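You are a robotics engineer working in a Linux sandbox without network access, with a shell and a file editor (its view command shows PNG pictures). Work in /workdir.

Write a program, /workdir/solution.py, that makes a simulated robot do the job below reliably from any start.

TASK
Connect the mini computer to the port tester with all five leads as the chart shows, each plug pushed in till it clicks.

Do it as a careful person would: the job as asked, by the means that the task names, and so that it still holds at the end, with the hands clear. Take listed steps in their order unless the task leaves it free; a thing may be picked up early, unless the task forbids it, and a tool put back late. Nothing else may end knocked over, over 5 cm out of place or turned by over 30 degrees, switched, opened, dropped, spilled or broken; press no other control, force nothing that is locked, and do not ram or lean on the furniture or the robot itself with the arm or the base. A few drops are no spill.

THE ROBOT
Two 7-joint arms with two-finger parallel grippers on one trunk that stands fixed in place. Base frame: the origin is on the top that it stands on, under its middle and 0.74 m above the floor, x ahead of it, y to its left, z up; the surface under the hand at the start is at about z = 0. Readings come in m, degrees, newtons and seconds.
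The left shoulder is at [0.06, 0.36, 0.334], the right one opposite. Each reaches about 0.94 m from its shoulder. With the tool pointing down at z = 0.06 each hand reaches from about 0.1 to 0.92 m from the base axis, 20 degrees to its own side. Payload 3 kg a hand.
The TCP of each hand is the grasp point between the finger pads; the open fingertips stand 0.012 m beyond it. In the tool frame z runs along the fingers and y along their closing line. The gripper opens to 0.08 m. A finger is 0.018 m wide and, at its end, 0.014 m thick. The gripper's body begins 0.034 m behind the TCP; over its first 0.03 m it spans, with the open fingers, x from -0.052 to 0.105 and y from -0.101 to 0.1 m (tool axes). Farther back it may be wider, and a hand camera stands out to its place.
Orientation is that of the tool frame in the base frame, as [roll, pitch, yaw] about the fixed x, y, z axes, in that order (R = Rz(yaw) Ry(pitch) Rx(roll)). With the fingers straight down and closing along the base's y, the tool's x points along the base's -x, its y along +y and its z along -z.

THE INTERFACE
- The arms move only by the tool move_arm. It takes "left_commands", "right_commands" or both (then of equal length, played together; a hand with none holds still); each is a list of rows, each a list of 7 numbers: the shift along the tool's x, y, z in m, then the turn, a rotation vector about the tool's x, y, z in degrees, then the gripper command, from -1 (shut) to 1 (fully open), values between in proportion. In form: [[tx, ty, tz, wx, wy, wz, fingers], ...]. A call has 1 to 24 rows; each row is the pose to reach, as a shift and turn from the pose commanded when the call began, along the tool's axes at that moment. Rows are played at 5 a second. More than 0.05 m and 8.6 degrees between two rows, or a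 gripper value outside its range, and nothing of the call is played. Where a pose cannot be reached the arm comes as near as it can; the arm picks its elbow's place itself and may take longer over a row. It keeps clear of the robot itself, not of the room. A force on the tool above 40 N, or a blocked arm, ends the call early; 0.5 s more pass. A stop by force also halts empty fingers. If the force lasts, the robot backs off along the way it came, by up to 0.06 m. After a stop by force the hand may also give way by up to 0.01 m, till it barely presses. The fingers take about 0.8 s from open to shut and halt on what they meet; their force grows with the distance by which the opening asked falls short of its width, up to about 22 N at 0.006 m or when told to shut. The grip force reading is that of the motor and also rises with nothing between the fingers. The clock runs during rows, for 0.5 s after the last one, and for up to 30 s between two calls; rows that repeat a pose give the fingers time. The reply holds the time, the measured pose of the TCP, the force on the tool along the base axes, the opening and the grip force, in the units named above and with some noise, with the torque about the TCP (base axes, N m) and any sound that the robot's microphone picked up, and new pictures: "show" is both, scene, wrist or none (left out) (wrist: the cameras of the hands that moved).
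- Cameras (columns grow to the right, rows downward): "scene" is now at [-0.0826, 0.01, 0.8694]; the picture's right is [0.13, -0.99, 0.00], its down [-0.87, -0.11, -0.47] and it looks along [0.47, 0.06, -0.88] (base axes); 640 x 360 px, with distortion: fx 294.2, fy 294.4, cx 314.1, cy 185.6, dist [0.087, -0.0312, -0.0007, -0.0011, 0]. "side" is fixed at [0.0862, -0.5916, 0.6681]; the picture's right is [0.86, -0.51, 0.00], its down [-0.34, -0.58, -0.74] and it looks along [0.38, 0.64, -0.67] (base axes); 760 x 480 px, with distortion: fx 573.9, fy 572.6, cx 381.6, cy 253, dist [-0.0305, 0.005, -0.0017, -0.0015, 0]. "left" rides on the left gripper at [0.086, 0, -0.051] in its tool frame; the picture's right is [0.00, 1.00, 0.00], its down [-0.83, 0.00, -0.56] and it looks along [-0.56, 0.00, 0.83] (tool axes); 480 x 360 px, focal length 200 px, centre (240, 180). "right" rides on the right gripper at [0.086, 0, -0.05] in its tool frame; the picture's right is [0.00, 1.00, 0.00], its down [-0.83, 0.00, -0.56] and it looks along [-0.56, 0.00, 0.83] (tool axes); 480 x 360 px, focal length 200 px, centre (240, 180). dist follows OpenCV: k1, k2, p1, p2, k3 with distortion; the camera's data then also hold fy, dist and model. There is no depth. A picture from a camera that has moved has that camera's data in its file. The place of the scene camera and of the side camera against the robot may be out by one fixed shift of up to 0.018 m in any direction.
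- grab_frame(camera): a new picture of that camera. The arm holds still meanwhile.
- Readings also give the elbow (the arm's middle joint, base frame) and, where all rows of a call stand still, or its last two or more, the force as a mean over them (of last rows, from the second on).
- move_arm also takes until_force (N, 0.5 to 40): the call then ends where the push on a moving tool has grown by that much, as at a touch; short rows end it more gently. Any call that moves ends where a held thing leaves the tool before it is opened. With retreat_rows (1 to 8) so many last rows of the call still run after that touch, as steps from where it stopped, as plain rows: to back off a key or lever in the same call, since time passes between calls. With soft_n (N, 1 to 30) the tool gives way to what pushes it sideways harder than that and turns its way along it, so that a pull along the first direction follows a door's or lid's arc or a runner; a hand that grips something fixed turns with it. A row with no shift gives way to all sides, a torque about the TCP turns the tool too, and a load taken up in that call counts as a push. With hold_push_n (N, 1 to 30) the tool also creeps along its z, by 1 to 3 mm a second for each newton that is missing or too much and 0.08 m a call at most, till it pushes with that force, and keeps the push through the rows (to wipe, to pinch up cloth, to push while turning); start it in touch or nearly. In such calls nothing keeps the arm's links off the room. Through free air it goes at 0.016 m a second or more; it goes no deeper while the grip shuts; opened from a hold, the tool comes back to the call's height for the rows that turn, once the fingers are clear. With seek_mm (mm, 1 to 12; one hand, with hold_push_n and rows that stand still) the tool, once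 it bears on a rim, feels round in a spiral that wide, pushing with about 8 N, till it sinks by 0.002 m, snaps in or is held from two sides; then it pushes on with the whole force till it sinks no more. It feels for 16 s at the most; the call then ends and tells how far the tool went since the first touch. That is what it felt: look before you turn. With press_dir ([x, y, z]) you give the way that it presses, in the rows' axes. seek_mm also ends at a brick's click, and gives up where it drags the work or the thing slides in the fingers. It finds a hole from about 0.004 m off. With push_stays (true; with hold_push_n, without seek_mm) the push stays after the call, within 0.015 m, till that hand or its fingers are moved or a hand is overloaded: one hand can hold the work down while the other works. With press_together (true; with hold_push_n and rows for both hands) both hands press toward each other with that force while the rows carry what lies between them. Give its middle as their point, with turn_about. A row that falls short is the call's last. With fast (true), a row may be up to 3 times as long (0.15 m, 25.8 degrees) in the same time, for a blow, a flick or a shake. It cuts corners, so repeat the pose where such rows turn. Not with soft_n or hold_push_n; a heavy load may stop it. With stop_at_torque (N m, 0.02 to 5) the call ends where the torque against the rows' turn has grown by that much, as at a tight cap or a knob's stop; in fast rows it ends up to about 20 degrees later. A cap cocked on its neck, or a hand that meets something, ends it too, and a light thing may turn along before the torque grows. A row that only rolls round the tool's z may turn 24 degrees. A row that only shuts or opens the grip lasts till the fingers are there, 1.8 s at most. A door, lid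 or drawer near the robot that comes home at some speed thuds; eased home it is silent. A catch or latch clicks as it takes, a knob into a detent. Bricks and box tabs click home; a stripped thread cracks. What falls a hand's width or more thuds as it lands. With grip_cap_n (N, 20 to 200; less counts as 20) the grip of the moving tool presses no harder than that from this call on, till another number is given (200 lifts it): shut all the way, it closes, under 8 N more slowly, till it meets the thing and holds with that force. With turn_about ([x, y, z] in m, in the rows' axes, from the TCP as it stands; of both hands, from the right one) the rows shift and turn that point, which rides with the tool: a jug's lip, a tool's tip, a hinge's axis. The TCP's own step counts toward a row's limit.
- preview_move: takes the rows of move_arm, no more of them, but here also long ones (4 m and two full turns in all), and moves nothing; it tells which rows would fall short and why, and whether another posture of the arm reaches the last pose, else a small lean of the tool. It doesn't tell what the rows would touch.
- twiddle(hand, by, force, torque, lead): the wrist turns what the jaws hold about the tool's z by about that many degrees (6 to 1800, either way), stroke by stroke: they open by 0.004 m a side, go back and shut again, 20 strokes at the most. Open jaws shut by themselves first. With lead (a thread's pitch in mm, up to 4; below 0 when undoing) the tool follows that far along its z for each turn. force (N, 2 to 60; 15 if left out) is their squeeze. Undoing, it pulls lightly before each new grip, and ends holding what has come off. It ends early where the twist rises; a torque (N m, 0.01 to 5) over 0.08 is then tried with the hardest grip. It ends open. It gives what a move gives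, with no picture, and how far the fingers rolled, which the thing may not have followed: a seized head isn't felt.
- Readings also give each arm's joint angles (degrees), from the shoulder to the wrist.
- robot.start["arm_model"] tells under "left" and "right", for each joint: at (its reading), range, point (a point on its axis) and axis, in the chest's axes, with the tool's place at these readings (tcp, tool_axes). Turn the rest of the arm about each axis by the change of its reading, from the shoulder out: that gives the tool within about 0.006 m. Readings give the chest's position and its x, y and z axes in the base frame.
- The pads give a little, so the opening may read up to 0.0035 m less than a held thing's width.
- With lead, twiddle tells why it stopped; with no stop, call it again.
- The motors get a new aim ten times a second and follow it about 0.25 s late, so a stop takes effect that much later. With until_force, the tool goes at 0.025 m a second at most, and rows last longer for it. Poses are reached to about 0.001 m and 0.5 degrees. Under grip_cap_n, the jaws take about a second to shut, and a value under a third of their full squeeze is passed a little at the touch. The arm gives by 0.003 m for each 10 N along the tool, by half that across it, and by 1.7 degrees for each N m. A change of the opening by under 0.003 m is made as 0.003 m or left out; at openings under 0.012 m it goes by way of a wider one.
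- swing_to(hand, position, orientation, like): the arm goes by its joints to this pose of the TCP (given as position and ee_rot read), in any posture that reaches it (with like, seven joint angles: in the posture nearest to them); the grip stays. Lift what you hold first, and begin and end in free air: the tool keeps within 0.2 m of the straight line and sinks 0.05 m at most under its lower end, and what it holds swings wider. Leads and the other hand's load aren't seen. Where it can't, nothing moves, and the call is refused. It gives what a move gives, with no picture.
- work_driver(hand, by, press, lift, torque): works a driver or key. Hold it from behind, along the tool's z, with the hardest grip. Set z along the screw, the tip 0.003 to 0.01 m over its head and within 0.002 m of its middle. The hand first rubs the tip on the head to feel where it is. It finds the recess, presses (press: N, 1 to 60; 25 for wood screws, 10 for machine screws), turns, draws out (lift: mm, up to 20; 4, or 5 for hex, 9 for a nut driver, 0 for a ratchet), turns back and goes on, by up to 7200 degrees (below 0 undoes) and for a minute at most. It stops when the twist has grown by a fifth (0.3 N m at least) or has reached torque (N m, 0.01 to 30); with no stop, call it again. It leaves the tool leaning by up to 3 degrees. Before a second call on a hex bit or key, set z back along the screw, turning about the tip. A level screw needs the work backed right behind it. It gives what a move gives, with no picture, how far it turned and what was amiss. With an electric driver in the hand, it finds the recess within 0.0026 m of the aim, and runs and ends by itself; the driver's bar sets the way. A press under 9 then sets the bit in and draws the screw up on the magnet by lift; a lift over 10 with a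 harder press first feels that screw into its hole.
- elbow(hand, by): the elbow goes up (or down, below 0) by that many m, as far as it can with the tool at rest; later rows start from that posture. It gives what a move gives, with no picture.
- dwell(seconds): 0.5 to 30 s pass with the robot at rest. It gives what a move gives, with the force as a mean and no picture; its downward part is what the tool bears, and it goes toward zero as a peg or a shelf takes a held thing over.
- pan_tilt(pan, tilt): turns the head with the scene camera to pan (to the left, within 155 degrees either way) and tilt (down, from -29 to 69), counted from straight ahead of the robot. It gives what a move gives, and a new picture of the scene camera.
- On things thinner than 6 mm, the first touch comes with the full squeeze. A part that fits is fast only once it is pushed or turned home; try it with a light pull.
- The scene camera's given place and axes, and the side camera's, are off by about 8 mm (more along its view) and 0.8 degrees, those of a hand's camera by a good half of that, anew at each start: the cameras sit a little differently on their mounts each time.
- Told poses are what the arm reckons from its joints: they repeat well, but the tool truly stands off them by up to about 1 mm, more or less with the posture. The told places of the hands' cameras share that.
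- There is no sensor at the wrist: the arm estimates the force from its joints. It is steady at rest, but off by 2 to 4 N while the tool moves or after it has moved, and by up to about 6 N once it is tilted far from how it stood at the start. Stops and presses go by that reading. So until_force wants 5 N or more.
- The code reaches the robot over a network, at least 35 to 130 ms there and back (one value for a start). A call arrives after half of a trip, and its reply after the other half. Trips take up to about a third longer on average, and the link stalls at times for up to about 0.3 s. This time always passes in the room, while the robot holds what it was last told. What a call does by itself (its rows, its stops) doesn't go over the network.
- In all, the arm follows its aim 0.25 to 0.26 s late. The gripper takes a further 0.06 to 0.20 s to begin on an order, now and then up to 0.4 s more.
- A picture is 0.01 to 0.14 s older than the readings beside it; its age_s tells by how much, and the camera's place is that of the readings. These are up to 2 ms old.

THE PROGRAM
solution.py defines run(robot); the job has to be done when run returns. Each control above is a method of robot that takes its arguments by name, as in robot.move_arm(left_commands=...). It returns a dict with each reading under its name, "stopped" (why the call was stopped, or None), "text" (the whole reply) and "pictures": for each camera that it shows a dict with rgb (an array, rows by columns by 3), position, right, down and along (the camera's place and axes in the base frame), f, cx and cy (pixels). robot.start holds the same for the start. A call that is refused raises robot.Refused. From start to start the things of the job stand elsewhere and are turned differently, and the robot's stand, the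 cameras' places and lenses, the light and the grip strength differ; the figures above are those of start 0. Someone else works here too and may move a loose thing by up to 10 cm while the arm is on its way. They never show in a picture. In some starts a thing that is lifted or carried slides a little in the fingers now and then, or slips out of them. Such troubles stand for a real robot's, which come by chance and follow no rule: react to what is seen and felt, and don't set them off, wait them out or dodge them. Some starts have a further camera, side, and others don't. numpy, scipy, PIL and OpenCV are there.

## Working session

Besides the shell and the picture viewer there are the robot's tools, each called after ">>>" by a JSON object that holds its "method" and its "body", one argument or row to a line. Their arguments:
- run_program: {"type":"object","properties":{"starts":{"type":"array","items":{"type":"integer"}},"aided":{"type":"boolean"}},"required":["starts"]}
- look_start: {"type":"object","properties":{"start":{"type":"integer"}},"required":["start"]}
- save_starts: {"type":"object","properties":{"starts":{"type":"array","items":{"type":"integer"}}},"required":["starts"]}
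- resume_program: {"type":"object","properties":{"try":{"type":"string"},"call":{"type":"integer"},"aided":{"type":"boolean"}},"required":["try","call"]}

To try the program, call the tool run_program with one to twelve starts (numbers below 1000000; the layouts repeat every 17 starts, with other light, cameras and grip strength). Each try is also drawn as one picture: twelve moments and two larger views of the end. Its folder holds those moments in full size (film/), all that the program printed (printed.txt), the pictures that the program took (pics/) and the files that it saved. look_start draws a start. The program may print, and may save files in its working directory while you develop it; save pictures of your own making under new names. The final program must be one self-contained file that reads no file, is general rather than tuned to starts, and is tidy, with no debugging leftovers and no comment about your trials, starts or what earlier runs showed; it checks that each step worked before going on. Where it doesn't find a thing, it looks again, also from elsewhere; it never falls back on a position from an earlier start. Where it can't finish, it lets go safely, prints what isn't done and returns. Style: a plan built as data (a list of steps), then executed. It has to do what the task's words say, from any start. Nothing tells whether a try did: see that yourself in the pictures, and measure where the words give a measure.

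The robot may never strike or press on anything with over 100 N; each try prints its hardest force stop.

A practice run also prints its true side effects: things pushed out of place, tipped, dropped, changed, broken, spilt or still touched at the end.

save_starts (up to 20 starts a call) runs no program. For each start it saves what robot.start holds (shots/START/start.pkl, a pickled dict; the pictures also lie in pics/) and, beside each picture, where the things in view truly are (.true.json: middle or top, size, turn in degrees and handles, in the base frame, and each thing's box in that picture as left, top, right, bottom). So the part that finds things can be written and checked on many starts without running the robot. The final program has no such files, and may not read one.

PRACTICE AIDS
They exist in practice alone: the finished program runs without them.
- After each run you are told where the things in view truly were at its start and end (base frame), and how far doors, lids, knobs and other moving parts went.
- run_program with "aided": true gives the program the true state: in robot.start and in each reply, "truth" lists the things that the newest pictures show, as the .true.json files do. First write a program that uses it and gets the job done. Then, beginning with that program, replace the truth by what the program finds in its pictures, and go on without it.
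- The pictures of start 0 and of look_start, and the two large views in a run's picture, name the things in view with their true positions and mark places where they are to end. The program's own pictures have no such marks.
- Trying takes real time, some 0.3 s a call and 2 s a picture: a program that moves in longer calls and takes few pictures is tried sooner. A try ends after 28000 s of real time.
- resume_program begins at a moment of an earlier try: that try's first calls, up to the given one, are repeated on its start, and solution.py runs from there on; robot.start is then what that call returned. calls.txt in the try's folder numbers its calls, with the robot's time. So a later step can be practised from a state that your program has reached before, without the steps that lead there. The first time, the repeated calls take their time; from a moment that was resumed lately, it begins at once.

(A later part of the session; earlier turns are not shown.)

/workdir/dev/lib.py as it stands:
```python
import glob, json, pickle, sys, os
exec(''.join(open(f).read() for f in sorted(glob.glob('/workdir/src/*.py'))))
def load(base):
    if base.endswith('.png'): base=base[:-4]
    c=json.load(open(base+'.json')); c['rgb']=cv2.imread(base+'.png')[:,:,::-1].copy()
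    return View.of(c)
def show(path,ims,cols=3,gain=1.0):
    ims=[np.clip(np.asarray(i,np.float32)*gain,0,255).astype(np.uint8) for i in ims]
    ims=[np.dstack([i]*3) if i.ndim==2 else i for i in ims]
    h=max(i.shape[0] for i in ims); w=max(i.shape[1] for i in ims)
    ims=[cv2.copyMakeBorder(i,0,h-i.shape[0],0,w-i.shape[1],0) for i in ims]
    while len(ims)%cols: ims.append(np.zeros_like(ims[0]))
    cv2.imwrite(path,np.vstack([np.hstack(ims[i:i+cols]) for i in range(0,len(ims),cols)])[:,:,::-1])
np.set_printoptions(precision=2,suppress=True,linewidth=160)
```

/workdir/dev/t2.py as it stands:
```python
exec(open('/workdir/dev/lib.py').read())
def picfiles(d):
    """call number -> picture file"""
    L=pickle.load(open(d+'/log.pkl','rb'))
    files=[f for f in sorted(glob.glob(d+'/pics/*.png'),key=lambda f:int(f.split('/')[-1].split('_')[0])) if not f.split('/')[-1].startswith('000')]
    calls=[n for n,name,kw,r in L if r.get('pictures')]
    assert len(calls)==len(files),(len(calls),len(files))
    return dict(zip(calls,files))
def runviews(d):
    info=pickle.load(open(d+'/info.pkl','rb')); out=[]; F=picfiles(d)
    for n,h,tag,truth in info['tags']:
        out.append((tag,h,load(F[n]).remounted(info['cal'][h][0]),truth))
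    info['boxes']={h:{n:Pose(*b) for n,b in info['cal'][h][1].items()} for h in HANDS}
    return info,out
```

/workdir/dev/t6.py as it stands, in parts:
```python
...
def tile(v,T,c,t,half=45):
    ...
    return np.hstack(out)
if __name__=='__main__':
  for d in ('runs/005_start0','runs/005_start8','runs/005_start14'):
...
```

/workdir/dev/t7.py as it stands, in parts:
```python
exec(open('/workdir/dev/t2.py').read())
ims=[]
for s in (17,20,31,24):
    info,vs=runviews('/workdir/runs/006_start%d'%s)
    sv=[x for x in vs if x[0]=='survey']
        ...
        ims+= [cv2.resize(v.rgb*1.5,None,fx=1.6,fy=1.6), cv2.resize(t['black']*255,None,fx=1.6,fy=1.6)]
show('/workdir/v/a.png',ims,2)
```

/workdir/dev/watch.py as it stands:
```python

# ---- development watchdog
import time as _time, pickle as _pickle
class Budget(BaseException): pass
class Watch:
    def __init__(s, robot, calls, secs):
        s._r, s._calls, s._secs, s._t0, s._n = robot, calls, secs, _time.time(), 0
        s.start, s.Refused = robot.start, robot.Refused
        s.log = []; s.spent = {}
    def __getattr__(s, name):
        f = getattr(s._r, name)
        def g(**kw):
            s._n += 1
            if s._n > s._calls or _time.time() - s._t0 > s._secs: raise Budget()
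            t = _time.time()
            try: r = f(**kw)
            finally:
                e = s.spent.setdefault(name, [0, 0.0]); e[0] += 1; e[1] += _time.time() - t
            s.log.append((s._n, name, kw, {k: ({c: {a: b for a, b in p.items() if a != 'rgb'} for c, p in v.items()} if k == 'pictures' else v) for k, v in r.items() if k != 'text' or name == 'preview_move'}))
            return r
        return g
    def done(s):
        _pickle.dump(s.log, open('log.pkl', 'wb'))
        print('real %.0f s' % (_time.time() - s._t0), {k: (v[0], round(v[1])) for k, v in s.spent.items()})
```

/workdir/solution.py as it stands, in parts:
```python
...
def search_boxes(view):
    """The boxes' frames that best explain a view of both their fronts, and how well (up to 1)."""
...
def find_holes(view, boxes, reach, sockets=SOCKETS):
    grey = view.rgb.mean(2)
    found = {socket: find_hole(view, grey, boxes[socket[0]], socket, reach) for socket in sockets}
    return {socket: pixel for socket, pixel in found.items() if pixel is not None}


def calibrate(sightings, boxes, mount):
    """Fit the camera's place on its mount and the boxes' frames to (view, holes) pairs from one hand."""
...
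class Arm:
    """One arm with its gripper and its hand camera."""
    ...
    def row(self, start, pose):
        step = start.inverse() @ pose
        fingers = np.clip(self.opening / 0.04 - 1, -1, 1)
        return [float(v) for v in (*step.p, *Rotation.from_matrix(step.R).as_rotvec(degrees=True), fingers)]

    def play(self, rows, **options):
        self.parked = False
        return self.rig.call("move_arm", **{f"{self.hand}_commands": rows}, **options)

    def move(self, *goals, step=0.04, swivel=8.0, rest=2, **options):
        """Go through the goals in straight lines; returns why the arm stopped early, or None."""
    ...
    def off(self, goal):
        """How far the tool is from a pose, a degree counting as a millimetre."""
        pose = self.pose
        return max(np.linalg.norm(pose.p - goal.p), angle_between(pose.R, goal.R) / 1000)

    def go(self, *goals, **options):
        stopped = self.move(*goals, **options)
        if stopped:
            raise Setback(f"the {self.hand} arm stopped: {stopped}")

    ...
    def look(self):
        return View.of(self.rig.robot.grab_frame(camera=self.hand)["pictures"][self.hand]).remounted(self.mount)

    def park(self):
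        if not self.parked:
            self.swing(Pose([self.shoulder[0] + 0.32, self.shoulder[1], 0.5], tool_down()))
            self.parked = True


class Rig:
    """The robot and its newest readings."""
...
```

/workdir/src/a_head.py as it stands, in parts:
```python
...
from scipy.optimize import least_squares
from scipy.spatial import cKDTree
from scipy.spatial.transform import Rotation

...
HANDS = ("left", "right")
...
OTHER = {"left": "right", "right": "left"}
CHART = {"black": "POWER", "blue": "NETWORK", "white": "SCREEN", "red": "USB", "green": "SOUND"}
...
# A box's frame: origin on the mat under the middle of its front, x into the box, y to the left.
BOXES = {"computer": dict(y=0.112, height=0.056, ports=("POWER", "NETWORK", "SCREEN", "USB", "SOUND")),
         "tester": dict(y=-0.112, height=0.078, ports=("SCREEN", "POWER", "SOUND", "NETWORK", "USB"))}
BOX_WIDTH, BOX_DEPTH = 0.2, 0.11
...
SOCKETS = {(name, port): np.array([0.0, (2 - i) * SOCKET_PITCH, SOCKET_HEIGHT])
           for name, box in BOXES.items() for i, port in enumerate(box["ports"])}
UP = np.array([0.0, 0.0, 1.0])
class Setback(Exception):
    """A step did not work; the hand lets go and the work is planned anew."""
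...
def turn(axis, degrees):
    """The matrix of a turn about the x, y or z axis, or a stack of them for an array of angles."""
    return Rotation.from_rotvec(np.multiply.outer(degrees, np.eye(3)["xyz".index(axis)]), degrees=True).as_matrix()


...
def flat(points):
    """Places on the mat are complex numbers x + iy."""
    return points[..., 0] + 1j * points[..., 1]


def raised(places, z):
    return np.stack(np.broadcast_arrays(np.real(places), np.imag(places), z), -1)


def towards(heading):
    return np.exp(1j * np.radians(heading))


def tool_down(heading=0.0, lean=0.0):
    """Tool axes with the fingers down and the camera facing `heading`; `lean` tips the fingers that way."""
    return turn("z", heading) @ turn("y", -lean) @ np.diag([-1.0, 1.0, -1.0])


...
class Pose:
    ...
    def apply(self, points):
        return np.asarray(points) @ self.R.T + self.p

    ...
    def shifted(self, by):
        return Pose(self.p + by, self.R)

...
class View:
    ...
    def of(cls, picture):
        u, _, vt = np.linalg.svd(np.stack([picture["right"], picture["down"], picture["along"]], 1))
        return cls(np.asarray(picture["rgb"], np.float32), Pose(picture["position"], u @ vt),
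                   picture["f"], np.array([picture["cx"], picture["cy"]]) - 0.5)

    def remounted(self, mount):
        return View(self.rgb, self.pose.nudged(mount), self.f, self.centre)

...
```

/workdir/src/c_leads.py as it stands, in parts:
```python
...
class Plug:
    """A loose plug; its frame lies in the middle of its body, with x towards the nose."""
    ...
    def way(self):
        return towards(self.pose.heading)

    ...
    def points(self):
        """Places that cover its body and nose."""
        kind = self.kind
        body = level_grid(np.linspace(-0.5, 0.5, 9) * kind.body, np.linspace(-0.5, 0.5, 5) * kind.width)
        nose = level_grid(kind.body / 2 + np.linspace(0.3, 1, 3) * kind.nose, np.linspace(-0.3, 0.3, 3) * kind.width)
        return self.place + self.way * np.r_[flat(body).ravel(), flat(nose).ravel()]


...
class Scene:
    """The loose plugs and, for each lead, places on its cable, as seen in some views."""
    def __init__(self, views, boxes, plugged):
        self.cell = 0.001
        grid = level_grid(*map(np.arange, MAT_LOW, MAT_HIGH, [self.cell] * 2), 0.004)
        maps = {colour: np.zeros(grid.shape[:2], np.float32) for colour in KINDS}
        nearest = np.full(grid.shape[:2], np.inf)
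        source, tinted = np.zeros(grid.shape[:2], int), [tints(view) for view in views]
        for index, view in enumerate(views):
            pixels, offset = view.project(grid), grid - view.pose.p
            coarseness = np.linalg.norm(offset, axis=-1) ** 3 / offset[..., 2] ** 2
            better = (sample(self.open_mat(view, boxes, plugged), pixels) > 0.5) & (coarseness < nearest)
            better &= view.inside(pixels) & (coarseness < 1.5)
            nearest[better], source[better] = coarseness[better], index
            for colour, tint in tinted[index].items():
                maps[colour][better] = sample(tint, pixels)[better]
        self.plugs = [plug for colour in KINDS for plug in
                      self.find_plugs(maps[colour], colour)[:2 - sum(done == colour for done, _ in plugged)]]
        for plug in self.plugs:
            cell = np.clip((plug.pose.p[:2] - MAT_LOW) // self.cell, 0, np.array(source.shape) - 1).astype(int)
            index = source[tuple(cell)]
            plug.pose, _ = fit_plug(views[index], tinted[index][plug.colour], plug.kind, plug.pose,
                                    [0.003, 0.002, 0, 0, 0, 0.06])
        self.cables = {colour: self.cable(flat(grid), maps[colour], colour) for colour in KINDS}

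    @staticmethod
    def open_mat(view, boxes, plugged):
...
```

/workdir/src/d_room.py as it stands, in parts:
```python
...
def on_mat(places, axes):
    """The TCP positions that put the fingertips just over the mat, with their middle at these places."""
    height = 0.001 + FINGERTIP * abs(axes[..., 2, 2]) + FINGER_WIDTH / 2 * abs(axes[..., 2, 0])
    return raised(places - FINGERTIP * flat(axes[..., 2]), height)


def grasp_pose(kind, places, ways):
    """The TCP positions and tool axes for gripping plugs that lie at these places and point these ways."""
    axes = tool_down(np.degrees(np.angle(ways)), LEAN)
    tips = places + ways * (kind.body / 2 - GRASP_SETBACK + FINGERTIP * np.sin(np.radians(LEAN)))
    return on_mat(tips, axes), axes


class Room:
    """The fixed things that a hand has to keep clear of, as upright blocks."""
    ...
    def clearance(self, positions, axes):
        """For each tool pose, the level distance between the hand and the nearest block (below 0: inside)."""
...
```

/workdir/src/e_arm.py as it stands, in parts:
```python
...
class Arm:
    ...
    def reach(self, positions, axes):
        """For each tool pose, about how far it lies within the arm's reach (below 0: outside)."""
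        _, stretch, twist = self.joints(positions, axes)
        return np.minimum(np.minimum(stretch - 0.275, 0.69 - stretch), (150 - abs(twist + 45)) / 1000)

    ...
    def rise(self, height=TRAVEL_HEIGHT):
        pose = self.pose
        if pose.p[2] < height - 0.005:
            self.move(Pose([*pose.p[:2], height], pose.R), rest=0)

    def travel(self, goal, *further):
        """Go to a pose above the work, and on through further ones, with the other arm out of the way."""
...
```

```bash
cd /workdir; python - <<'E'
s=open('src/c_leads.py').read()
old=s[s.index("        for plug in self.plugs:\n            local, half = (places"):]
new='''        for plug in self.plugs:
            local, half = (places - plug.place) / plug.way, plug.kind.body / 2
            own = plug.colour == colour
            rear = -half - 0.004 if own or colour == "black" else half - 0.002 if colour == "white" else np.inf
            places = places[(local.real < rear) | (local.real > half + plug.kind.nose + 0.005)
                            | (abs(local.imag) > plug.kind.width / 2 + (0.004 if own else 0.001))]
        return places
'''
open('src/c_leads.py','w').write(s.replace(old,new))
s=open('src/a_head.py').read()
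s=s.replace("from scipy.spatial import cKDTree\n","")
s=s.replace('''"computer": dict(y=0.112, height=0.056, ports''','''"computer": dict(y=0.112, height=0.056, hand="right",
                          ports''').replace('''"tester": dict(y=-0.112, height=0.078, ports''','''"tester": dict(y=-0.112, height=0.078, hand="left",
                        ports''')
open('src/a_head.py','w').write(s)
E
cat > src/f_plan.py <<'E'


# ---------------------------------------------------------------- planning

Step = namedtuple("Step", "action details", defaults=[{}])
Option = namedtuple("Option", "cost steps")

SPARE_ROOM = 0.008
LEAD_REACH = 0.42
PINCH_OPENING = 0.016


def box_for(plug, scene, plugged):
    """The box that a plug belongs in: the one that its lead still lacks, or else the one on its side."""
    free = [name for name in BOXES if (plug.colour, name) not in plugged]
    if len(free) == 1:
        return free[0]
    mates = [other for other in scene.plugs if other.colour == plug.colour and other is not plug]
    leftwards = plug.place.imag - mates[0].place.imag if mates else plug.way.imag
    return "computer" if leftwards > 0 else "tester"


def next_plug(scene, panel, plugged, setbacks):
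    """Plugs in front of the boxes go first, before plugged leads cover them; troublesome ones wait."""
    spot = {plug: panel.local(plug.pose.p) for plug in scene.plugs}
    trouble = {plug: setbacks[plug.colour, box_for(plug, scene, plugged)] // 3 for plug in scene.plugs}
    plugs = sorted(scene.plugs, key=lambda plug: (trouble[plug], abs(spot[plug][1]) > 0.27, -spot[plug][0]))
    choice = plugs[0]
    for plug in plugs[1:]:
        (x, y, _), (other_x, other_y, _) = spot[choice], spot[plug]
        if trouble[plug] == trouble[choice] and -0.16 < other_x < x and x > -0.11 and abs(y - other_y) < 0.06:
            choice = plug
    return choice


class Planner:
    """Plans the next steps for one plug: connect it, or first make it fit to be gripped."""

    def __init__(self, scene, plug, box, arm, plugged, dice):
        self.scene, self.plug, self.box, self.arm, self.dice = scene, plug, box, arm, dice
        self.room = Room(arm.boxes, plugged)
        self.anchors = [flat(arm.boxes[name].apply(SOCKETS[name, CHART[colour]] - [0.04, 0, 0]))
                        for colour, name in plugged if colour == plug.colour]
        parts = [(colour, False, cable) for colour, cable in scene.cables.items()]
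        parts += [(other.colour, True, other.points) for other in scene.plugs if other is not plug]
        parts.append((plug.colour, True, plug.points))
        self.places = np.concatenate([places for _, _, places in parts])
        self.leads, self.on_plug = (np.concatenate([np.full(len(part[2]), part[i]) for part in parts]) for i in (0, 1))
        self.foreign = (self.leads != plug.colour) | (abs(self.places - plug.place) > 0.04)

    def uniform(self, low, high, count):
        return self.dice.uniform(low, high, count)

    def hindrance(self, places, ways, others, spare, former=None):
        """How far (m) things are in the way of a grasp if the plug lay at these places, pointing these ways.

        With `former`, the others' present places, none of them can get to the plug's other side."""
        kind = self.plug.kind
        local = (others - places[:, None]) / ways[:, None] - (kind.body / 2 - GRASP_SETBACK + 0.001)
        sides = np.sign(local.imag)
        if former is not None:
            beside = ((former - self.plug.place) / self.plug.way).imag
            sides = np.where(abs(beside) > kind.width / 2, np.sign(beside), sides)
        depth = spare + np.minimum(kind.width / 2 + LEAST_GAP + FINGER_THICKNESS + 0.001 - sides * local.imag,
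                                   FINGER_WIDTH / 2 + 0.002 - abs(local.real))
        crowding = sum((depth * (sides == side)).max(1, initial=0) for side in (1, -1))
        grasp = grasp_pose(kind, places, ways)
        return (crowding + np.maximum(0.005 + spare - self.room.clearance(*grasp), 0)
                + np.maximum(spare - self.arm.reach(*grasp), 0))

    def present_hindrance(self, spare=0.0):
        return self.hindrance(np.array([self.plug.place]), np.array([self.plug.way]), self.places[self.foreign], spare)[0]

    def plan(self, arms, wary):
        """The steps to take, or None if nothing seems to help; `wary` asks for more room round the plug."""
        if self.present_hindrance(SPARE_ROOM / 2 if wary else 0.0) == 0:
            return self.connection()
        for arm in arms:
            best = min(self.sweep(arm), self.tow(arm), key=lambda option: option.cost)
            if best.cost < self.present_hindrance(SPARE_ROOM):
                return best.steps
        return self.connection() if self.present_hindrance() == 0 else None

    def connection(self):
        gaps = [gap for gap in np.linspace(LEAST_GAP, MOST_GAP, 6) if self.present_hindrance(gap - LEAST_GAP) == 0]
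        return [Step("pick_up", dict(arm=self.arm, plug=self.plug, gap=max(gaps), rest=self.resting_place())),
                Step("bring_to_socket", dict(box=self.box)), Step("push_home", dict(box=self.box)), Step("let_go")]

    def resting_place(self):
        """A free place nearby where the plug can be laid down if it does not go in."""
        count = 600
        places = self.plug.place + self.uniform(0, 0.1, count) * towards(self.uniform(0, 360, count))
        ways = self.plug.way * towards(self.uniform(-30, 30, count))
        cost = self.hindrance(places, ways, self.places[self.leads != self.plug.colour][::2], 0.014)
        cost += 0.05 * abs(places - self.plug.place) + sum(np.maximum(abs(places - end) - LEAD_REACH, 0) for end in self.anchors)
        return Pose(*grasp_pose(self.plug.kind, places[cost.argmin()], ways[cost.argmin()]))

    def landing_room(self, spots, headings, opening, places):
        """How far the fingertips would be from these places when set down on each of the spots."""
        local = (places - spots[:, None]) / towards(headings)[:, None]
        return np.maximum(abs(local.real) - FINGER_WIDTH / 2, abs(local.imag) - FINGER_THICKNESS - opening / 2).min(1, initial=1)

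    def passable(self, arm, starts, shifts, axes):
        """Whether the hand can come down at each start and move along the mat by each shift."""
        fine = arm.reach(on_mat(starts, axes) + 0.1 * UP, axes) > 0
        for part in (0.0, 0.25, 0.6, 1.0):
            positions = on_mat(starts[fine] + part * shifts[fine], axes[fine])
            fine[fine] = (self.room.clearance(positions, axes[fine]) > 0.003) & (arm.reach(positions, axes[fine]) > 0)
        return fine

    def sweep(self, arm):
        """The best of many random strokes of the shut fingers over the mat."""
        plug, count = self.plug, 9000
        starts = plug.place + plug.way * (self.uniform(-0.12, 0.08, count) + 1j * self.uniform(-0.05, 0.05, count))
        style = self.dice.choice(3, count, p=[0.5, 0.25, 0.25])
        headings = np.choose(style, [plug.pose.heading + 90 * self.dice.integers(4, size=count), 0.0, 180.0])
        axes = tool_down(headings, np.choose(style, [0.0, 20.0, -30.0]))
        shifts = self.uniform(0.02, 0.13, count) * towards(180 + self.uniform(-1, 1, count) * np.where(style, 30, 180))
        near = np.flatnonzero(abs(self.places - plug.place) < 0.18)[::2]
        places, leads = self.places[near], self.leads[near]
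        landing = self.landing_room(starts, headings, 0.0, places)
        keep = landing > 0.002
        keep[keep] = self.passable(arm, starts[keep], shifts[keep], axes[keep])
        if not keep.any():
            return Option(np.inf, [])
        starts, shifts, axes, landing, style = starts[keep], shifts[keep], axes[keep], landing[keep], style[keep]

        ways = (shifts / abs(shifts))[:, None]
        local = (places - starts[:, None]) / ways
        depth = (abs(shifts)[:, None] + 0.01 - local.real).clip(0) * ((abs(local.imag) < 0.012) & (local.real > 0))
        probes = plug.place + plug.way * np.array([0.015, -0.015])
        after = np.tile(np.r_[places, probes], (len(starts), 1))
        for colour in np.unique(leads):
            own = np.r_[leads == colour, [colour == plug.colour] * 2]
            hits = depth[:, leads == colour]
            distance = abs(after[:, own] - places[leads == colour][hits.argmax(1)][:, None])
            after[:, own] += ways * hits.max(1)[:, None] * np.clip(1.25 - distance / 0.14, 0, 1)
        after, (front, rear) = after[:, :-2], after[:, -2:].T

        foreign, on_plug = self.foreign[near], self.on_plug[near]
        cost = self.hindrance((front + rear) / 2, (front - rear) / abs(front - rear), after[:, foreign], SPARE_ROOM, places[foreign])
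        cost += 0.03 * abs(shifts) + 1.5 * np.maximum(0.006 - landing, 0) + 0.001 * (style == 2)
        cost += 0.01 * (depth[:, on_plug] > 0).any(1) + 0.06 * abs(after - places)[:, on_plug & foreign].max(1, initial=0)
        best = cost.argmin()
        return Option(cost[best], [Step("land", dict(arm=arm, pose=Pose(on_mat(starts[best], axes[best]), axes[best]), opening=0.0)),
                                   Step("drag", dict(arm=arm, shift=shifts[best])), Step("withdraw", dict(arm=arm))])

    def tow(self, arm):
        """The best of many random ways to pinch the plug's cable and pull the plug along by it."""
        plug, cable, count = self.plug, self.scene.cables[self.plug.colour], 1500
        usable = (abs(cable - plug.place) > 0.045) & (abs(cable - plug.place) < 0.24)
        for anchor in self.anchors:
            usable &= abs(cable - anchor) > 0.1
        if not usable.any():
            return Option(np.inf, [])
        around = abs(cable - self.dice.choice(cable[usable], count)[:, None]) < 0.012
        starts = around @ cable / around.sum(1)
        spread = ((cable - starts[:, None]) ** 2 * around).sum(1) / around.sum(1)
        headings = np.degrees(np.angle(spread)) / 2 + 180 * self.dice.integers(2, size=count) + self.uniform(-20, 20, count)
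        axes = tool_down(headings)
        back = (starts - plug.place) / abs(starts - plug.place)
        shifts = self.uniform(0.03, 0.18, count) * back * towards(self.uniform(-30, 30, count))
        landing = self.landing_room(starts, headings, PINCH_OPENING, self.places[(self.leads != plug.colour) | self.on_plug][::2])
        keep = (landing > 0.002) & (abs(spread) > 2.5e-5)
        for anchor in self.anchors:
            keep &= abs(starts + shifts - anchor) + abs(starts - plug.place) < LEAD_REACH + 0.04
        keep[keep] = self.passable(arm, starts[keep], shifts[keep], axes[keep])
        if not keep.any():
            return Option(np.inf, [])
        starts, shifts, axes, landing = starts[keep], shifts[keep], axes[keep], landing[keep]

        ways = (plug.place - starts - shifts) / abs(plug.place - starts - shifts)
        cost = self.hindrance(starts + shifts + ways * abs(starts - plug.place), ways,
                              self.places[self.leads != plug.colour][::2], SPARE_ROOM)
        cost += 0.002 + 0.03 * abs(shifts) + 0.02 * abs(starts - plug.place) + 1.5 * np.maximum(0.006 - landing, 0)
        best = cost.argmin()
        pose = Pose(on_mat(starts[best], axes[best]), axes[best])
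        return Option(cost[best], [Step("land", dict(arm=arm, pose=pose, opening=PINCH_OPENING)), Step("pinch", dict(arm=arm)),
                                   Step("drag", dict(arm=arm, shift=shifts[best])), Step("withdraw", dict(arm=arm))])
E
cat > src/g_job.py <<'E'


# ---------------------------------------------------------------- doing the job

Held = namedtuple("Held", "arm plug grip rest")

MOST_ROUNDS = 70
SURVEY_STATIONS = [(-0.045, 0.2, 0.25), (-0.045, -0.2, 0.25), (-0.1, -0.27, 0.2), (-0.1, 0.0, 0.2), (-0.1, 0.27, 0.2),
                   (0.0, 0.3, 0.2), (0.0, -0.3, 0.2)]


class Job:
    """What has been done so far, and the steps that plans are made of."""

    def __init__(self, robot):
        self.rig = Rig(robot)
        self.arm = None
        self.held = None
        self.plugged = set()
        self.setbacks = Counter()
        self.dice = np.random.default_rng(1)

    def execute(self, steps):
        for step in steps:
            getattr(self, step.action)(**step.details)

    def reach_for(self, arm, goal, *further):
        self.arm = arm
        arm.travel(goal, *further)

    # -------- looking

    def find_boxes(self, arm):
        """Find the boxes with this hand's camera and calibrate the camera on their sockets."""
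        known = self.rig.arms[OTHER[arm.hand]].boxes
        middle = Room(known, ()).panel.p[1] if known else 0.04
        for x, y in ((0.3, middle), (0.26, middle + 0.08), (0.26, middle - 0.08), (0.33, middle)):
            self.reach_for(arm, Pose([x, y, 0.17], tool_down()))
            view = arm.look()
            boxes, score = search_boxes(view)
            sightings = [(view, find_holes(view, boxes, 0.006))]
            if score > 0.6 and len(sightings[0][1]) >= 4:
                break
        else:
            raise Setback("the boxes were not found")
        boxes, mount, _ = calibrate(sightings, boxes, arm.mount)
        panel = Room(boxes, ()).panel
        for x, y, z, heading, lean in ((-0.085, 0.03, 0.11, -35, 15), (-0.055, -0.112, 0.075, 0, 15), (-0.075, -0.17, 0.11, 35, 10)):
            arm.move(panel @ Pose([x, y * arm.side, z], tool_down(heading * arm.side, lean)), rest=3)
            view = arm.look()
            sightings.append((view, find_holes(view.remounted(mount), boxes, 0.009)))
            boxes, mount, misfit = calibrate(sightings, boxes, mount)
        if misfit > 0.4 or sum(len(holes) for _, holes in sightings) < 15:
            raise Setback("the sockets were not seen well enough")
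        arm.boxes, arm.mount = boxes, mount

    def survey(self):
        """Views from above that show every loose plug, or as many as can be seen."""
        arm, views = self.arm, []
        face, nearer_side = Room(arm.boxes, ()).panel.p[0], np.sign(arm.pose.p[1])
        for x, y, z in SURVEY_STATIONS:
            self.reach_for(arm, Pose([face + x, y * nearer_side, z], tool_down(0, -25)))
            views.append(arm.look())
            if len(views) >= 2:
                scene = Scene(views, arm.boxes, self.plugged)
                if len(scene.plugs) + len(self.plugged) == len(SOCKETS):
                    break
        return views, scene

    def look_closely(self, arm, plug, views):
        """The scene with a close view of a plug added, and that plug in it."""
        position, axes = grasp_pose(plug.kind, plug.place, plug.way)
        hover = Pose([*position[:2], TRAVEL_HEIGHT], axes)
        if arm.reach(hover.p, hover.R) > 0 and Room(arm.boxes, ()).clearance(hover.p, hover.R) > 0.005:
            self.reach_for(arm, hover)
            views = views + [arm.look()]
        scene = Scene(views, arm.boxes, self.plugged)
        for seen in scene.plugs:
            if seen.colour == plug.colour and abs(seen.place - plug.place) < 0.025:
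                return scene, seen
        raise Setback("the plug is no longer where it was seen")

    # -------- steps that move the leads about

    def land(self, arm, pose, opening, leeway=0.002):
        """Set the fingertips down just over the mat."""
        arm.rise()
        arm.opening = opening
        self.reach_for(arm, Pose([*pose.p[:2], TRAVEL_HEIGHT], pose.R), pose.shifted(0.04 * UP))
        arm.move(pose.shifted(0.016 * UP), step=0.005, rest=0, until_force=8)
        if arm.off(pose.shifted(0.016 * UP)) < 0.003 and arm.move(pose, step=0.002, until_force=6):
            arm.move(arm.pose.shifted(0.0007 * UP))
        if arm.off(pose) > leeway + 0.001:
            raise Setback(f"the fingers came down on something {arm.pose.p[2] - pose.p[2]:.4f} m high")

    def pinch(self, arm):
        arm.grip(0.0)
        if arm.width < 0.001:
            raise Setback("the fingers missed the cable")
        arm.go(arm.pose.shifted(0.01 * UP), rest=0)

    def drag(self, arm, shift):
        stopped = arm.move(arm.pose.shifted(raised(shift, 0.0)), step=0.005, rest=0, until_force=9)
        if stopped:
            raise Setback(f"the lead resists: {stopped}")

    def withdraw(self, arm):
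        """Open the fingers a little if they hold something, and lift the hand."""
        if arm.opening == 0 and arm.width > 0.001:
            arm.grip(max(arm.width + 0.007, 0.013))
        arm.rise()

    # -------- steps that connect a plug

    def pick_up(self, arm, plug, gap, rest):
        kind = plug.kind
        self.land(arm, Pose(*grasp_pose(kind, plug.place, plug.way)), kind.width + 2 * gap)
        arm.grip(0.0)
        if not -0.002 < arm.width - kind.width < 0.001:
            raise Setback(f"the fingers hold something {arm.width:.4f} m wide")
        tool = arm.pose
        along = ((flat(tool.p) - plug.place) / plug.way).real
        self.held = Held(arm, plug, Pose([along, 0.0, tool.p[2] - kind.height / 2], tool_down(0, LEAN)), rest)

    def check_held(self):
        if self.held.arm.width < self.held.plug.kind.width - 0.003:
            self.held = None
            raise Setback("the plug slipped out of the fingers")

    def before_socket(self, box, distance, height=0.0):
        """The tool pose that holds the plug's tip this far in front of its socket."""
        arm, plug, grip, _ = self.held
        place = SOCKETS[box, CHART[plug.colour]] + [-plug.kind.body / 2 - plug.kind.nose - distance, 0.0, height]
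        return arm.boxes[box] @ Pose(place, np.eye(3)) @ grip

    def bring_to_socket(self, box):
        arm = self.held.arm
        above = self.before_socket(box, 0.03, 0.032)
        lifted = Pose([*arm.pose.p[:2], above.p[2]], arm.pose.R)
        clear = Pose([min(lifted.p[0], above.p[0]), *lifted.p[1:]], lifted.R)
        arm.go(lifted, clear, above, step=0.02)
        self.check_held()
        view = arm.look()
        arm.go(self.before_socket(box, 0.01, 0.024), self.before_socket(box, 0.01), step=0.005, rest=0, until_force=8)

    def push_home(self, box):
        arm, plug = self.held.arm, self.held.plug
        home = self.before_socket(box, -plug.kind.nose)
        for search in (4, 7):
            sounds = ""
            if not arm.move(self.before_socket(box, -0.004), step=0.0015, rest=0, until_force=6):
                pass
            sounds += self.rig.reply.get("heard", "") or ""
            self.check_held()
            pose = arm.pose
            print("   touch", (arm.boxes[box].local(pose.p) - arm.boxes[box].local(self.before_socket(box, 0.0).p)).round(4), sounds)
            reply = arm.play([arm.row(pose, pose)] * 5, hold_push_n=27, seek_mm=search, press_dir=(pose.R.T @ arm.boxes[box].R[:, 0]).tolist())
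            sounds += reply.get("heard", "") or ""
            print("   seek ", (arm.boxes[box].local(arm.pose.p) - arm.boxes[box].local(home.p)).round(4), sounds, reply["stopped"], arm.width)
            if "snap" in sounds or "click" in sounds:
                self.plugged.add((plug.colour, box))
                return
            arm.move(arm.pose.shifted(-0.016 * arm.boxes[box].R[:, 0]), step=0.003, rest=0, until_force=12)
            arm.move(self.before_socket(box, 0.008), step=0.005)
        raise Setback("the plug did not click in")

    def let_go(self):
        arm, self.held = self.held.arm, None
        self.withdraw(arm)

    def put_down(self):
        """Lay the plug that is in the hand on its resting place."""
        arm, _, _, rest = self.held
        arm.rise(0.07)
        here, above = arm.pose, Pose([*rest.p[:2], 0.07], rest.R)
        back = min(here.p[0] - 0.02, above.p[0])
        arm.move(Pose([here.p[0] - 0.02, *here.p[1:]], here.R), Pose([back, *above.p[1:]], above.R), above,
                 rest.shifted(0.025 * UP), step=0.02, rest=0)
        arm.move(rest, step=0.003, until_force=6)
        self.let_go()

    # -------- the whole job

    def next_steps(self):
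        views, scene = self.survey()
        if not scene.plugs:
            raise Setback("no loose plug is in sight")
        plug = next_plug(scene, Room(self.arm.boxes, ()).panel, self.plugged, self.setbacks)
        box = box_for(plug, scene, self.plugged)
        self.aim = plug.colour, box
        arm = self.rig.arms[BOXES[box]["hand"]]
        scene, plug = self.look_closely(arm, plug, views)
        planner = Planner(scene, plug, box, arm, self.plugged, self.dice)
        steps = planner.plan((arm, self.rig.arms[OTHER[arm.hand]]), self.setbacks[self.aim] % 2)
        if not steps:
            raise Setback("there is no way to get at the plug")
        return steps

    def connect_all(self):
        for _ in range(MOST_ROUNDS):
            if len(self.plugged) == len(SOCKETS):
                return
            self.aim = None
            try:
                steps = self.next_steps()
                print(self.aim, [step.action for step in steps])
                self.setbacks[self.aim] += 0
                self.execute(steps)
            except Setback as setback:
                print(self.aim, setback)
                self.setbacks[self.aim] += 1
                self.put_down() if self.held else self.withdraw(self.arm)

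    def finish(self):
        for arm in self.rig.arms.values():
            self.withdraw(arm)
            arm.park()


def run(robot):
    job = Job(robot)
    plan = [Step("find_boxes", dict(arm=arm)) for arm in job.rig.arms.values()] + [Step("connect_all")]
    try:
        job.execute(plan)
    except Setback as setback:
        print("Stopped:", setback)
    job.finish()
    missing = [f"{colour} lead to {name}" for colour in CHART for name in BOXES if (colour, name) not in job.plugged]
    print("Not connected: " + ", ".join(missing) if missing else "All five leads are connected.")
E
cat > dev/x_main.py <<'E'

_run = run
_next_steps, _plan = Job.next_steps, Planner.plan
_dump = []
def _plan2(self, arms, wary):
    steps = _plan(self, arms, wary)
    d = dict(n=_W._n, plug=(self.plug.colour, self.plug.pose.p, self.plug.pose.heading, self.plug.score), box=self.box, h=self.present_hindrance(),
             cables=self.scene.cables, plugs=[(p.colour, p.pose.p, p.pose.heading, p.score) for p in self.scene.plugs], panel=self.room.panel.p,
             steps=[(s.action, {k: (v.p, v.R) if isinstance(v, Pose) else v.hand if isinstance(v, Arm) else v for k, v in s.details.items() if k != 'plug'}) for s in steps or []])
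    _dump.append(d)
    print('#%d call %d  %s %s h%d s%.2f hindrance %.3f' % (len(_dump) - 1, _W._n, self.plug.colour, (self.plug.pose.p[:2] * 1000).round(), self.plug.pose.heading, self.plug.score, d['h']))
    return steps
Planner.plan = _plan2
_init = Job.__init__
def _init2(self, robot):
    global _J
    _J = self; _init(self, robot)
Job.__init__ = _init2
def run(robot):
    global _W
    _W = Watch(robot, CALLS, SECS)
    try: _run(_W)
    except Budget: print('BUDGET')
    finally:
        _W.done()
        _pickle.dump(dict(rounds=_dump, cal={h: (a.mount, {n: (b.p, b.R) for n, b in (a.boxes or {}).items()}) for h, a in _J.rig.arms.items()}), open('info.pkl', 'wb'))
CALLS, SECS = 700, 1500
E
cat > mk.sh <<'E'
#!/bin/sh
cd /workdir; cat src/*.py dev/watch.py dev/${1:-x_main}.py > solution.py; python -m py_compile solution.py
E
chmod +x mk.sh; ./mk.sh
cat > dev/t8.py <<'E'
exec(open('/workdir/dev/t2.py').read())
import time
BGR={'black':(0,0,0),'blue':(40,80,255),'white':(255,255,255),'red':(255,30,30),'green':(30,230,30)}
def drawround(d,scale=700,label=''):
    im=np.full((int(0.44*scale),int(1.1*scale),3),120,np.uint8)
    px=lambda p:(int((0.55-p.imag)*scale),int((0.53-p.real)*scale))
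    pn=flat(d['panel'])
    for y in (0.112,-0.112): cv2.rectangle(im,px(pn+1j*(y+0.1)),px(pn+0.1+1j*(y-0.1)),(70,70,70),-1)
    for c,P in d['cables'].items():
        for p in P: cv2.circle(im,px(p),1,BGR[c],-1)
    for c,p,h,s in d['plugs']:
        pl=Plug(c,Pose(p,turn('z',h))); k=pl.kind
        cv2.fillConvexPoly(im,cv2.convexHull(np.int32([px(q) for q in pl.points[:45]])),BGR[c]); cv2.line(im,px(pl.place),px(pl.place+pl.way*(k.body/2+k.nose)),(255,255,0),1)
        if s<0.85: cv2.putText(im,'%.2f'%s,px(pl.place+0.01),0,0.4,(255,255,0),1)
    cv2.circle(im,px(flat(d['plug'][1])),int(0.03*scale),(255,0,255),1)
    for a,k in d['steps']:
        if a=='land':
            p,R=k['pose']; q=flat(p+0.012*R[:,2]); w=flat(R[:,1]); o=k['opening']/2+0.014
            cv2.polylines(im,[np.int32([px(q+w*(a*o+1j*b*0.009)) for a,b in((1,1),(1,-1),(-1,-1),(-1,1))])],True,(0,255,255),1)
        if a=='drag': cv2.arrowedLine(im,px(q),px(q+k['shift']),(0,255,255),1)
        if a=='pick_up': cv2.circle(im,px(flat(k['rest'][0])),3,(255,128,0),1)
    cv2.putText(im,label+' %s h=%.3f '%(d['plug'][0],d['h'])+' '.join(a for a,k in d['steps'][:2]),(5,15),0,0.5,(255,255,255),1)
    return im
class FakeRig:
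    def __init__(s):
        s.reply=s.start=pickle.load(open('/workdir/shots/0/start.pkl','rb')); s.robot=s
        s.arms={h:Arm(s,h) for h in HANDS}
def asdict(pl,steps):
    return dict(plug=(pl.plug.colour,pl.plug.pose.p,pl.plug.pose.heading,pl.plug.score),h=pl.present_hindrance(),cables=pl.scene.cables,plugs=[(p.colour,p.pose.p,p.pose.heading,p.score) for p in pl.scene.plugs],panel=pl.room.panel.p,
      steps=[(s.action,{k:(v.p,v.R) if isinstance(v,Pose) else v for k,v in s.details.items()}) for s in steps or []])
if __name__=='__main__':
    rig=FakeRig(); ims=[]; dice=np.random.default_rng(0)
    for s in (17,25,31,19,20,24,29):
        info,vs=runviews('/workdir/runs/006_start%d'%s)
        for h in HANDS: rig.arms[h].boxes=info['boxes'][h]
        sv=[x for x in vs if x[0]=='survey']
        sc=Scene([sv[0][2],sv[1][2]],info['boxes'][sv[0][1]],set())
        for plug in sc.plugs:
            box=box_for(plug,sc,set()); arm=rig.arms[BOXES[box]['hand']]
            t=time.time(); pl=Planner(sc,plug,box,arm,set(),dice); steps=pl.plan((arm,rig.arms[OTHER[arm.hand]]),0)
            print(s,plug.colour,box,'%.3f'%pl.present_hindrance(),[x.action for x in steps or []],'%.1fs'%(time.time()-t))
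            if pl.present_hindrance()>0: ims.append(drawround(asdict(pl,steps),470,str(s)))
    show('/workdir/v/a.png',ims[:30],3)
E
python dev/t8.py
```

```text
17 black computer 0.016 ['land', 'drag', 'withdraw'] 0.4s
17 black tester 0.002 ['land', 'drag', 'withdraw'] 0.5s
17 blue computer 0.011 ['land', 'drag', 'withdraw'] 0.3s
17 blue tester 0.000 ['pick_up', 'bring_to_socket', 'push_home', 'let_go'] 0.0s
17 white computer 0.000 ['land', 'drag', 'withdraw'] 0.2s
17 white tester 0.070 ['land', 'drag', 'withdraw'] 0.3s
17 red tester 0.000 ['pick_up', 'bring_to_socket', 'push_home', 'let_go'] 0.0s
17 red computer 0.035 ['land', 'drag', 'withdraw'] 0.4s
17 green computer 0.000 ['pick_up', 'bring_to_socket', 'push_home', 'let_go'] 0.0s
17 green tester 0.000 ['pick_up', 'bring_to_socket', 'push_home', 'let_go'] 0.0s
25 black computer 0.002 ['land', 'drag', 'withdraw'] 0.4s
25 black tester 0.011 ['land', 'pinch', 'drag', 'withdraw'] 0.5s
25 blue computer 0.071 ['land', 'drag', 'withdraw'] 0.3s
25 blue tester 0.000 ['pick_up', 'bring_to_socket', 'push_home', 'let_go'] 0.0s
25 white computer 0.051 ['land', 'drag', 'withdraw'] 0.3s
25 white tester 0.011 ['land', 'drag', 'withdraw'] 0.3s
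25 red tester 0.000 ['pick_up', 'bring_to_socket', 'push_home', 'let_go'] 0.0s
25 red computer 0.000 ['pick_up', 'bring_to_socket', 'push_home', 'let_go'] 0.0s
25 green computer 0.000 ['pick_up', 'bring_to_socket', 'push_home', 'let_go'] 0.0s
25 green tester 0.053 ['land', 'drag', 'withdraw'] 0.4s
31 black tester 0.000 ['pick_up', 'bring_to_socket', 'push_home', 'let_go'] 0.0s
31 black computer 0.042 ['land', 'drag', 'withdraw'] 0.2s
31 blue tester 0.086 ['land', 'drag', 'withdraw'] 0.2s
31 blue computer 0.000 ['pick_up', 'bring_to_socket', 'push_home', 'let_go'] 0.0s
31 white computer 0.000 ['land', 'drag', 'withdraw'] 0.2s
31 white tester 0.031 ['land', 'drag', 'withdraw'] 0.5s
31 red tester 0.000 ['pick_up', 'bring_to_socket', 'push_home', 'let_go'] 0.0s
31 red computer 0.082 ['land', 'drag', 'withdraw'] 0.2s
31 green tester 0.000 ['pick_up', 'bring_to_socket', 'push_home', 'let_go'] 0.0s
31 green computer 0.047 ['land', 'drag', 'withdraw'] 0.2s
19 black tester 0.000 ['pick_up', 'bring_to_socket', 'push_home', 'let_go'] 0.0s
19 black computer 0.026 ['land', 'drag', 'withdraw'] 0.6s
19 blue tester 0.000 ['pick_up', 'bring_to_socket', 'push_home', 'let_go'] 0.0s
19 blue computer 0.000 ['pick_up', 'bring_to_socket', 'push_home', 'let_go'] 0.0s
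19 white computer 0.014 ['land', 'drag', 'withdraw'] 0.3s
19 white tester 0.000 ['pick_up', 'bring_to_socket', 'push_home', 'let_go'] 0.0s
19 red tester 0.012 ['land', 'drag', 'withdraw'] 0.2s
19 red computer 0.000 ['pick_up', 'bring_to_socket', 'push_home', 'let_go'] 0.0s
19 green tester 0.020 ['land', 'drag', 'withdraw'] 0.5s
19 green computer 0.000 ['pick_up', 'bring_to_socket', 'push_home', 'let_go'] 0.0s
20 black tester 0.026 ['land', 'drag', 'withdraw'] 0.6s
20 black computer 0.036 ['land', 'drag', 'withdraw'] 0.1s
20 blue tester 0.001 ['land', 'drag', 'withdraw'] 0.3s
20 white computer 0.010 ['land', 'drag', 'withdraw'] 0.3s
20 white tester 0.005 ['land', 'drag', 'withdraw'] 0.4s
20 red computer 0.000 ['pick_up', 'bring_to_socket', 'push_home', 'let_go'] 0.0s
20 red tester 0.000 ['pick_up', 'bring_to_socket', 'push_home', 'let_go'] 0.0s
20 green computer 0.001 ['land', 'drag', 'withdraw'] 0.2s
20 green tester 0.072 [] 0.4s
24 black computer 0.000 ['pick_up', 'bring_to_socket', 'push_home', 'let_go'] 0.0s
24 black tester 0.000 ['pick_up', 'bring_to_socket', 'push_home', 'let_go'] 0.0s
24 blue tester 0.000 ['pick_up', 'bring_to_socket', 'push_home', 'let_go'] 0.0s
24 blue computer 0.000 ['pick_up', 'bring_to_socket', 'push_home', 'let_go'] 0.0s
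24 white computer 0.000 ['pick_up', 'bring_to_socket', 'push_home', 'let_go'] 0.0s
24 white tester 0.028 ['land', 'drag', 'withdraw'] 0.4s
24 red computer 0.000 ['pick_up', 'bring_to_socket', 'push_home', 'let_go'] 0.0s
24 red tester 0.090 [] 0.4s
24 green computer 0.000 ['pick_up', 'bring_to_socket', 'push_home', 'let_go'] 0.0s
24 green tester 0.000 ['pick_up', 'bring_to_socket', 'push_home', 'let_go'] 0.0s
29 black computer 0.006 ['land', 'drag', 'withdraw'] 0.4s
29 black tester 0.000 ['pick_up', 'bring_to_socket', 'push_home', 'let_go'] 0.0s
29 blue computer 0.000 ['pick_up', 'bring_to_socket', 'push_home', 'let_go'] 0.0s
29 blue tester 0.010 ['land', 'drag', 'withdraw'] 0.6s
29 white computer 0.012 ['land', 'drag', 'withdraw'] 0.4s
29 white tester 0.017 ['land', 'drag', 'withdraw'] 0.4s
29 red tester 0.051 ['land', 'drag', 'withdraw'] 0.3s
29 red computer 0.003 ['land', 'drag', 'withdraw'] 0.3s
29 green computer 0.023 ['land', 'drag', 'withdraw'] 0.1s
29 green tester 0.063 ['land', 'drag', 'withdraw'] 0.4s
```

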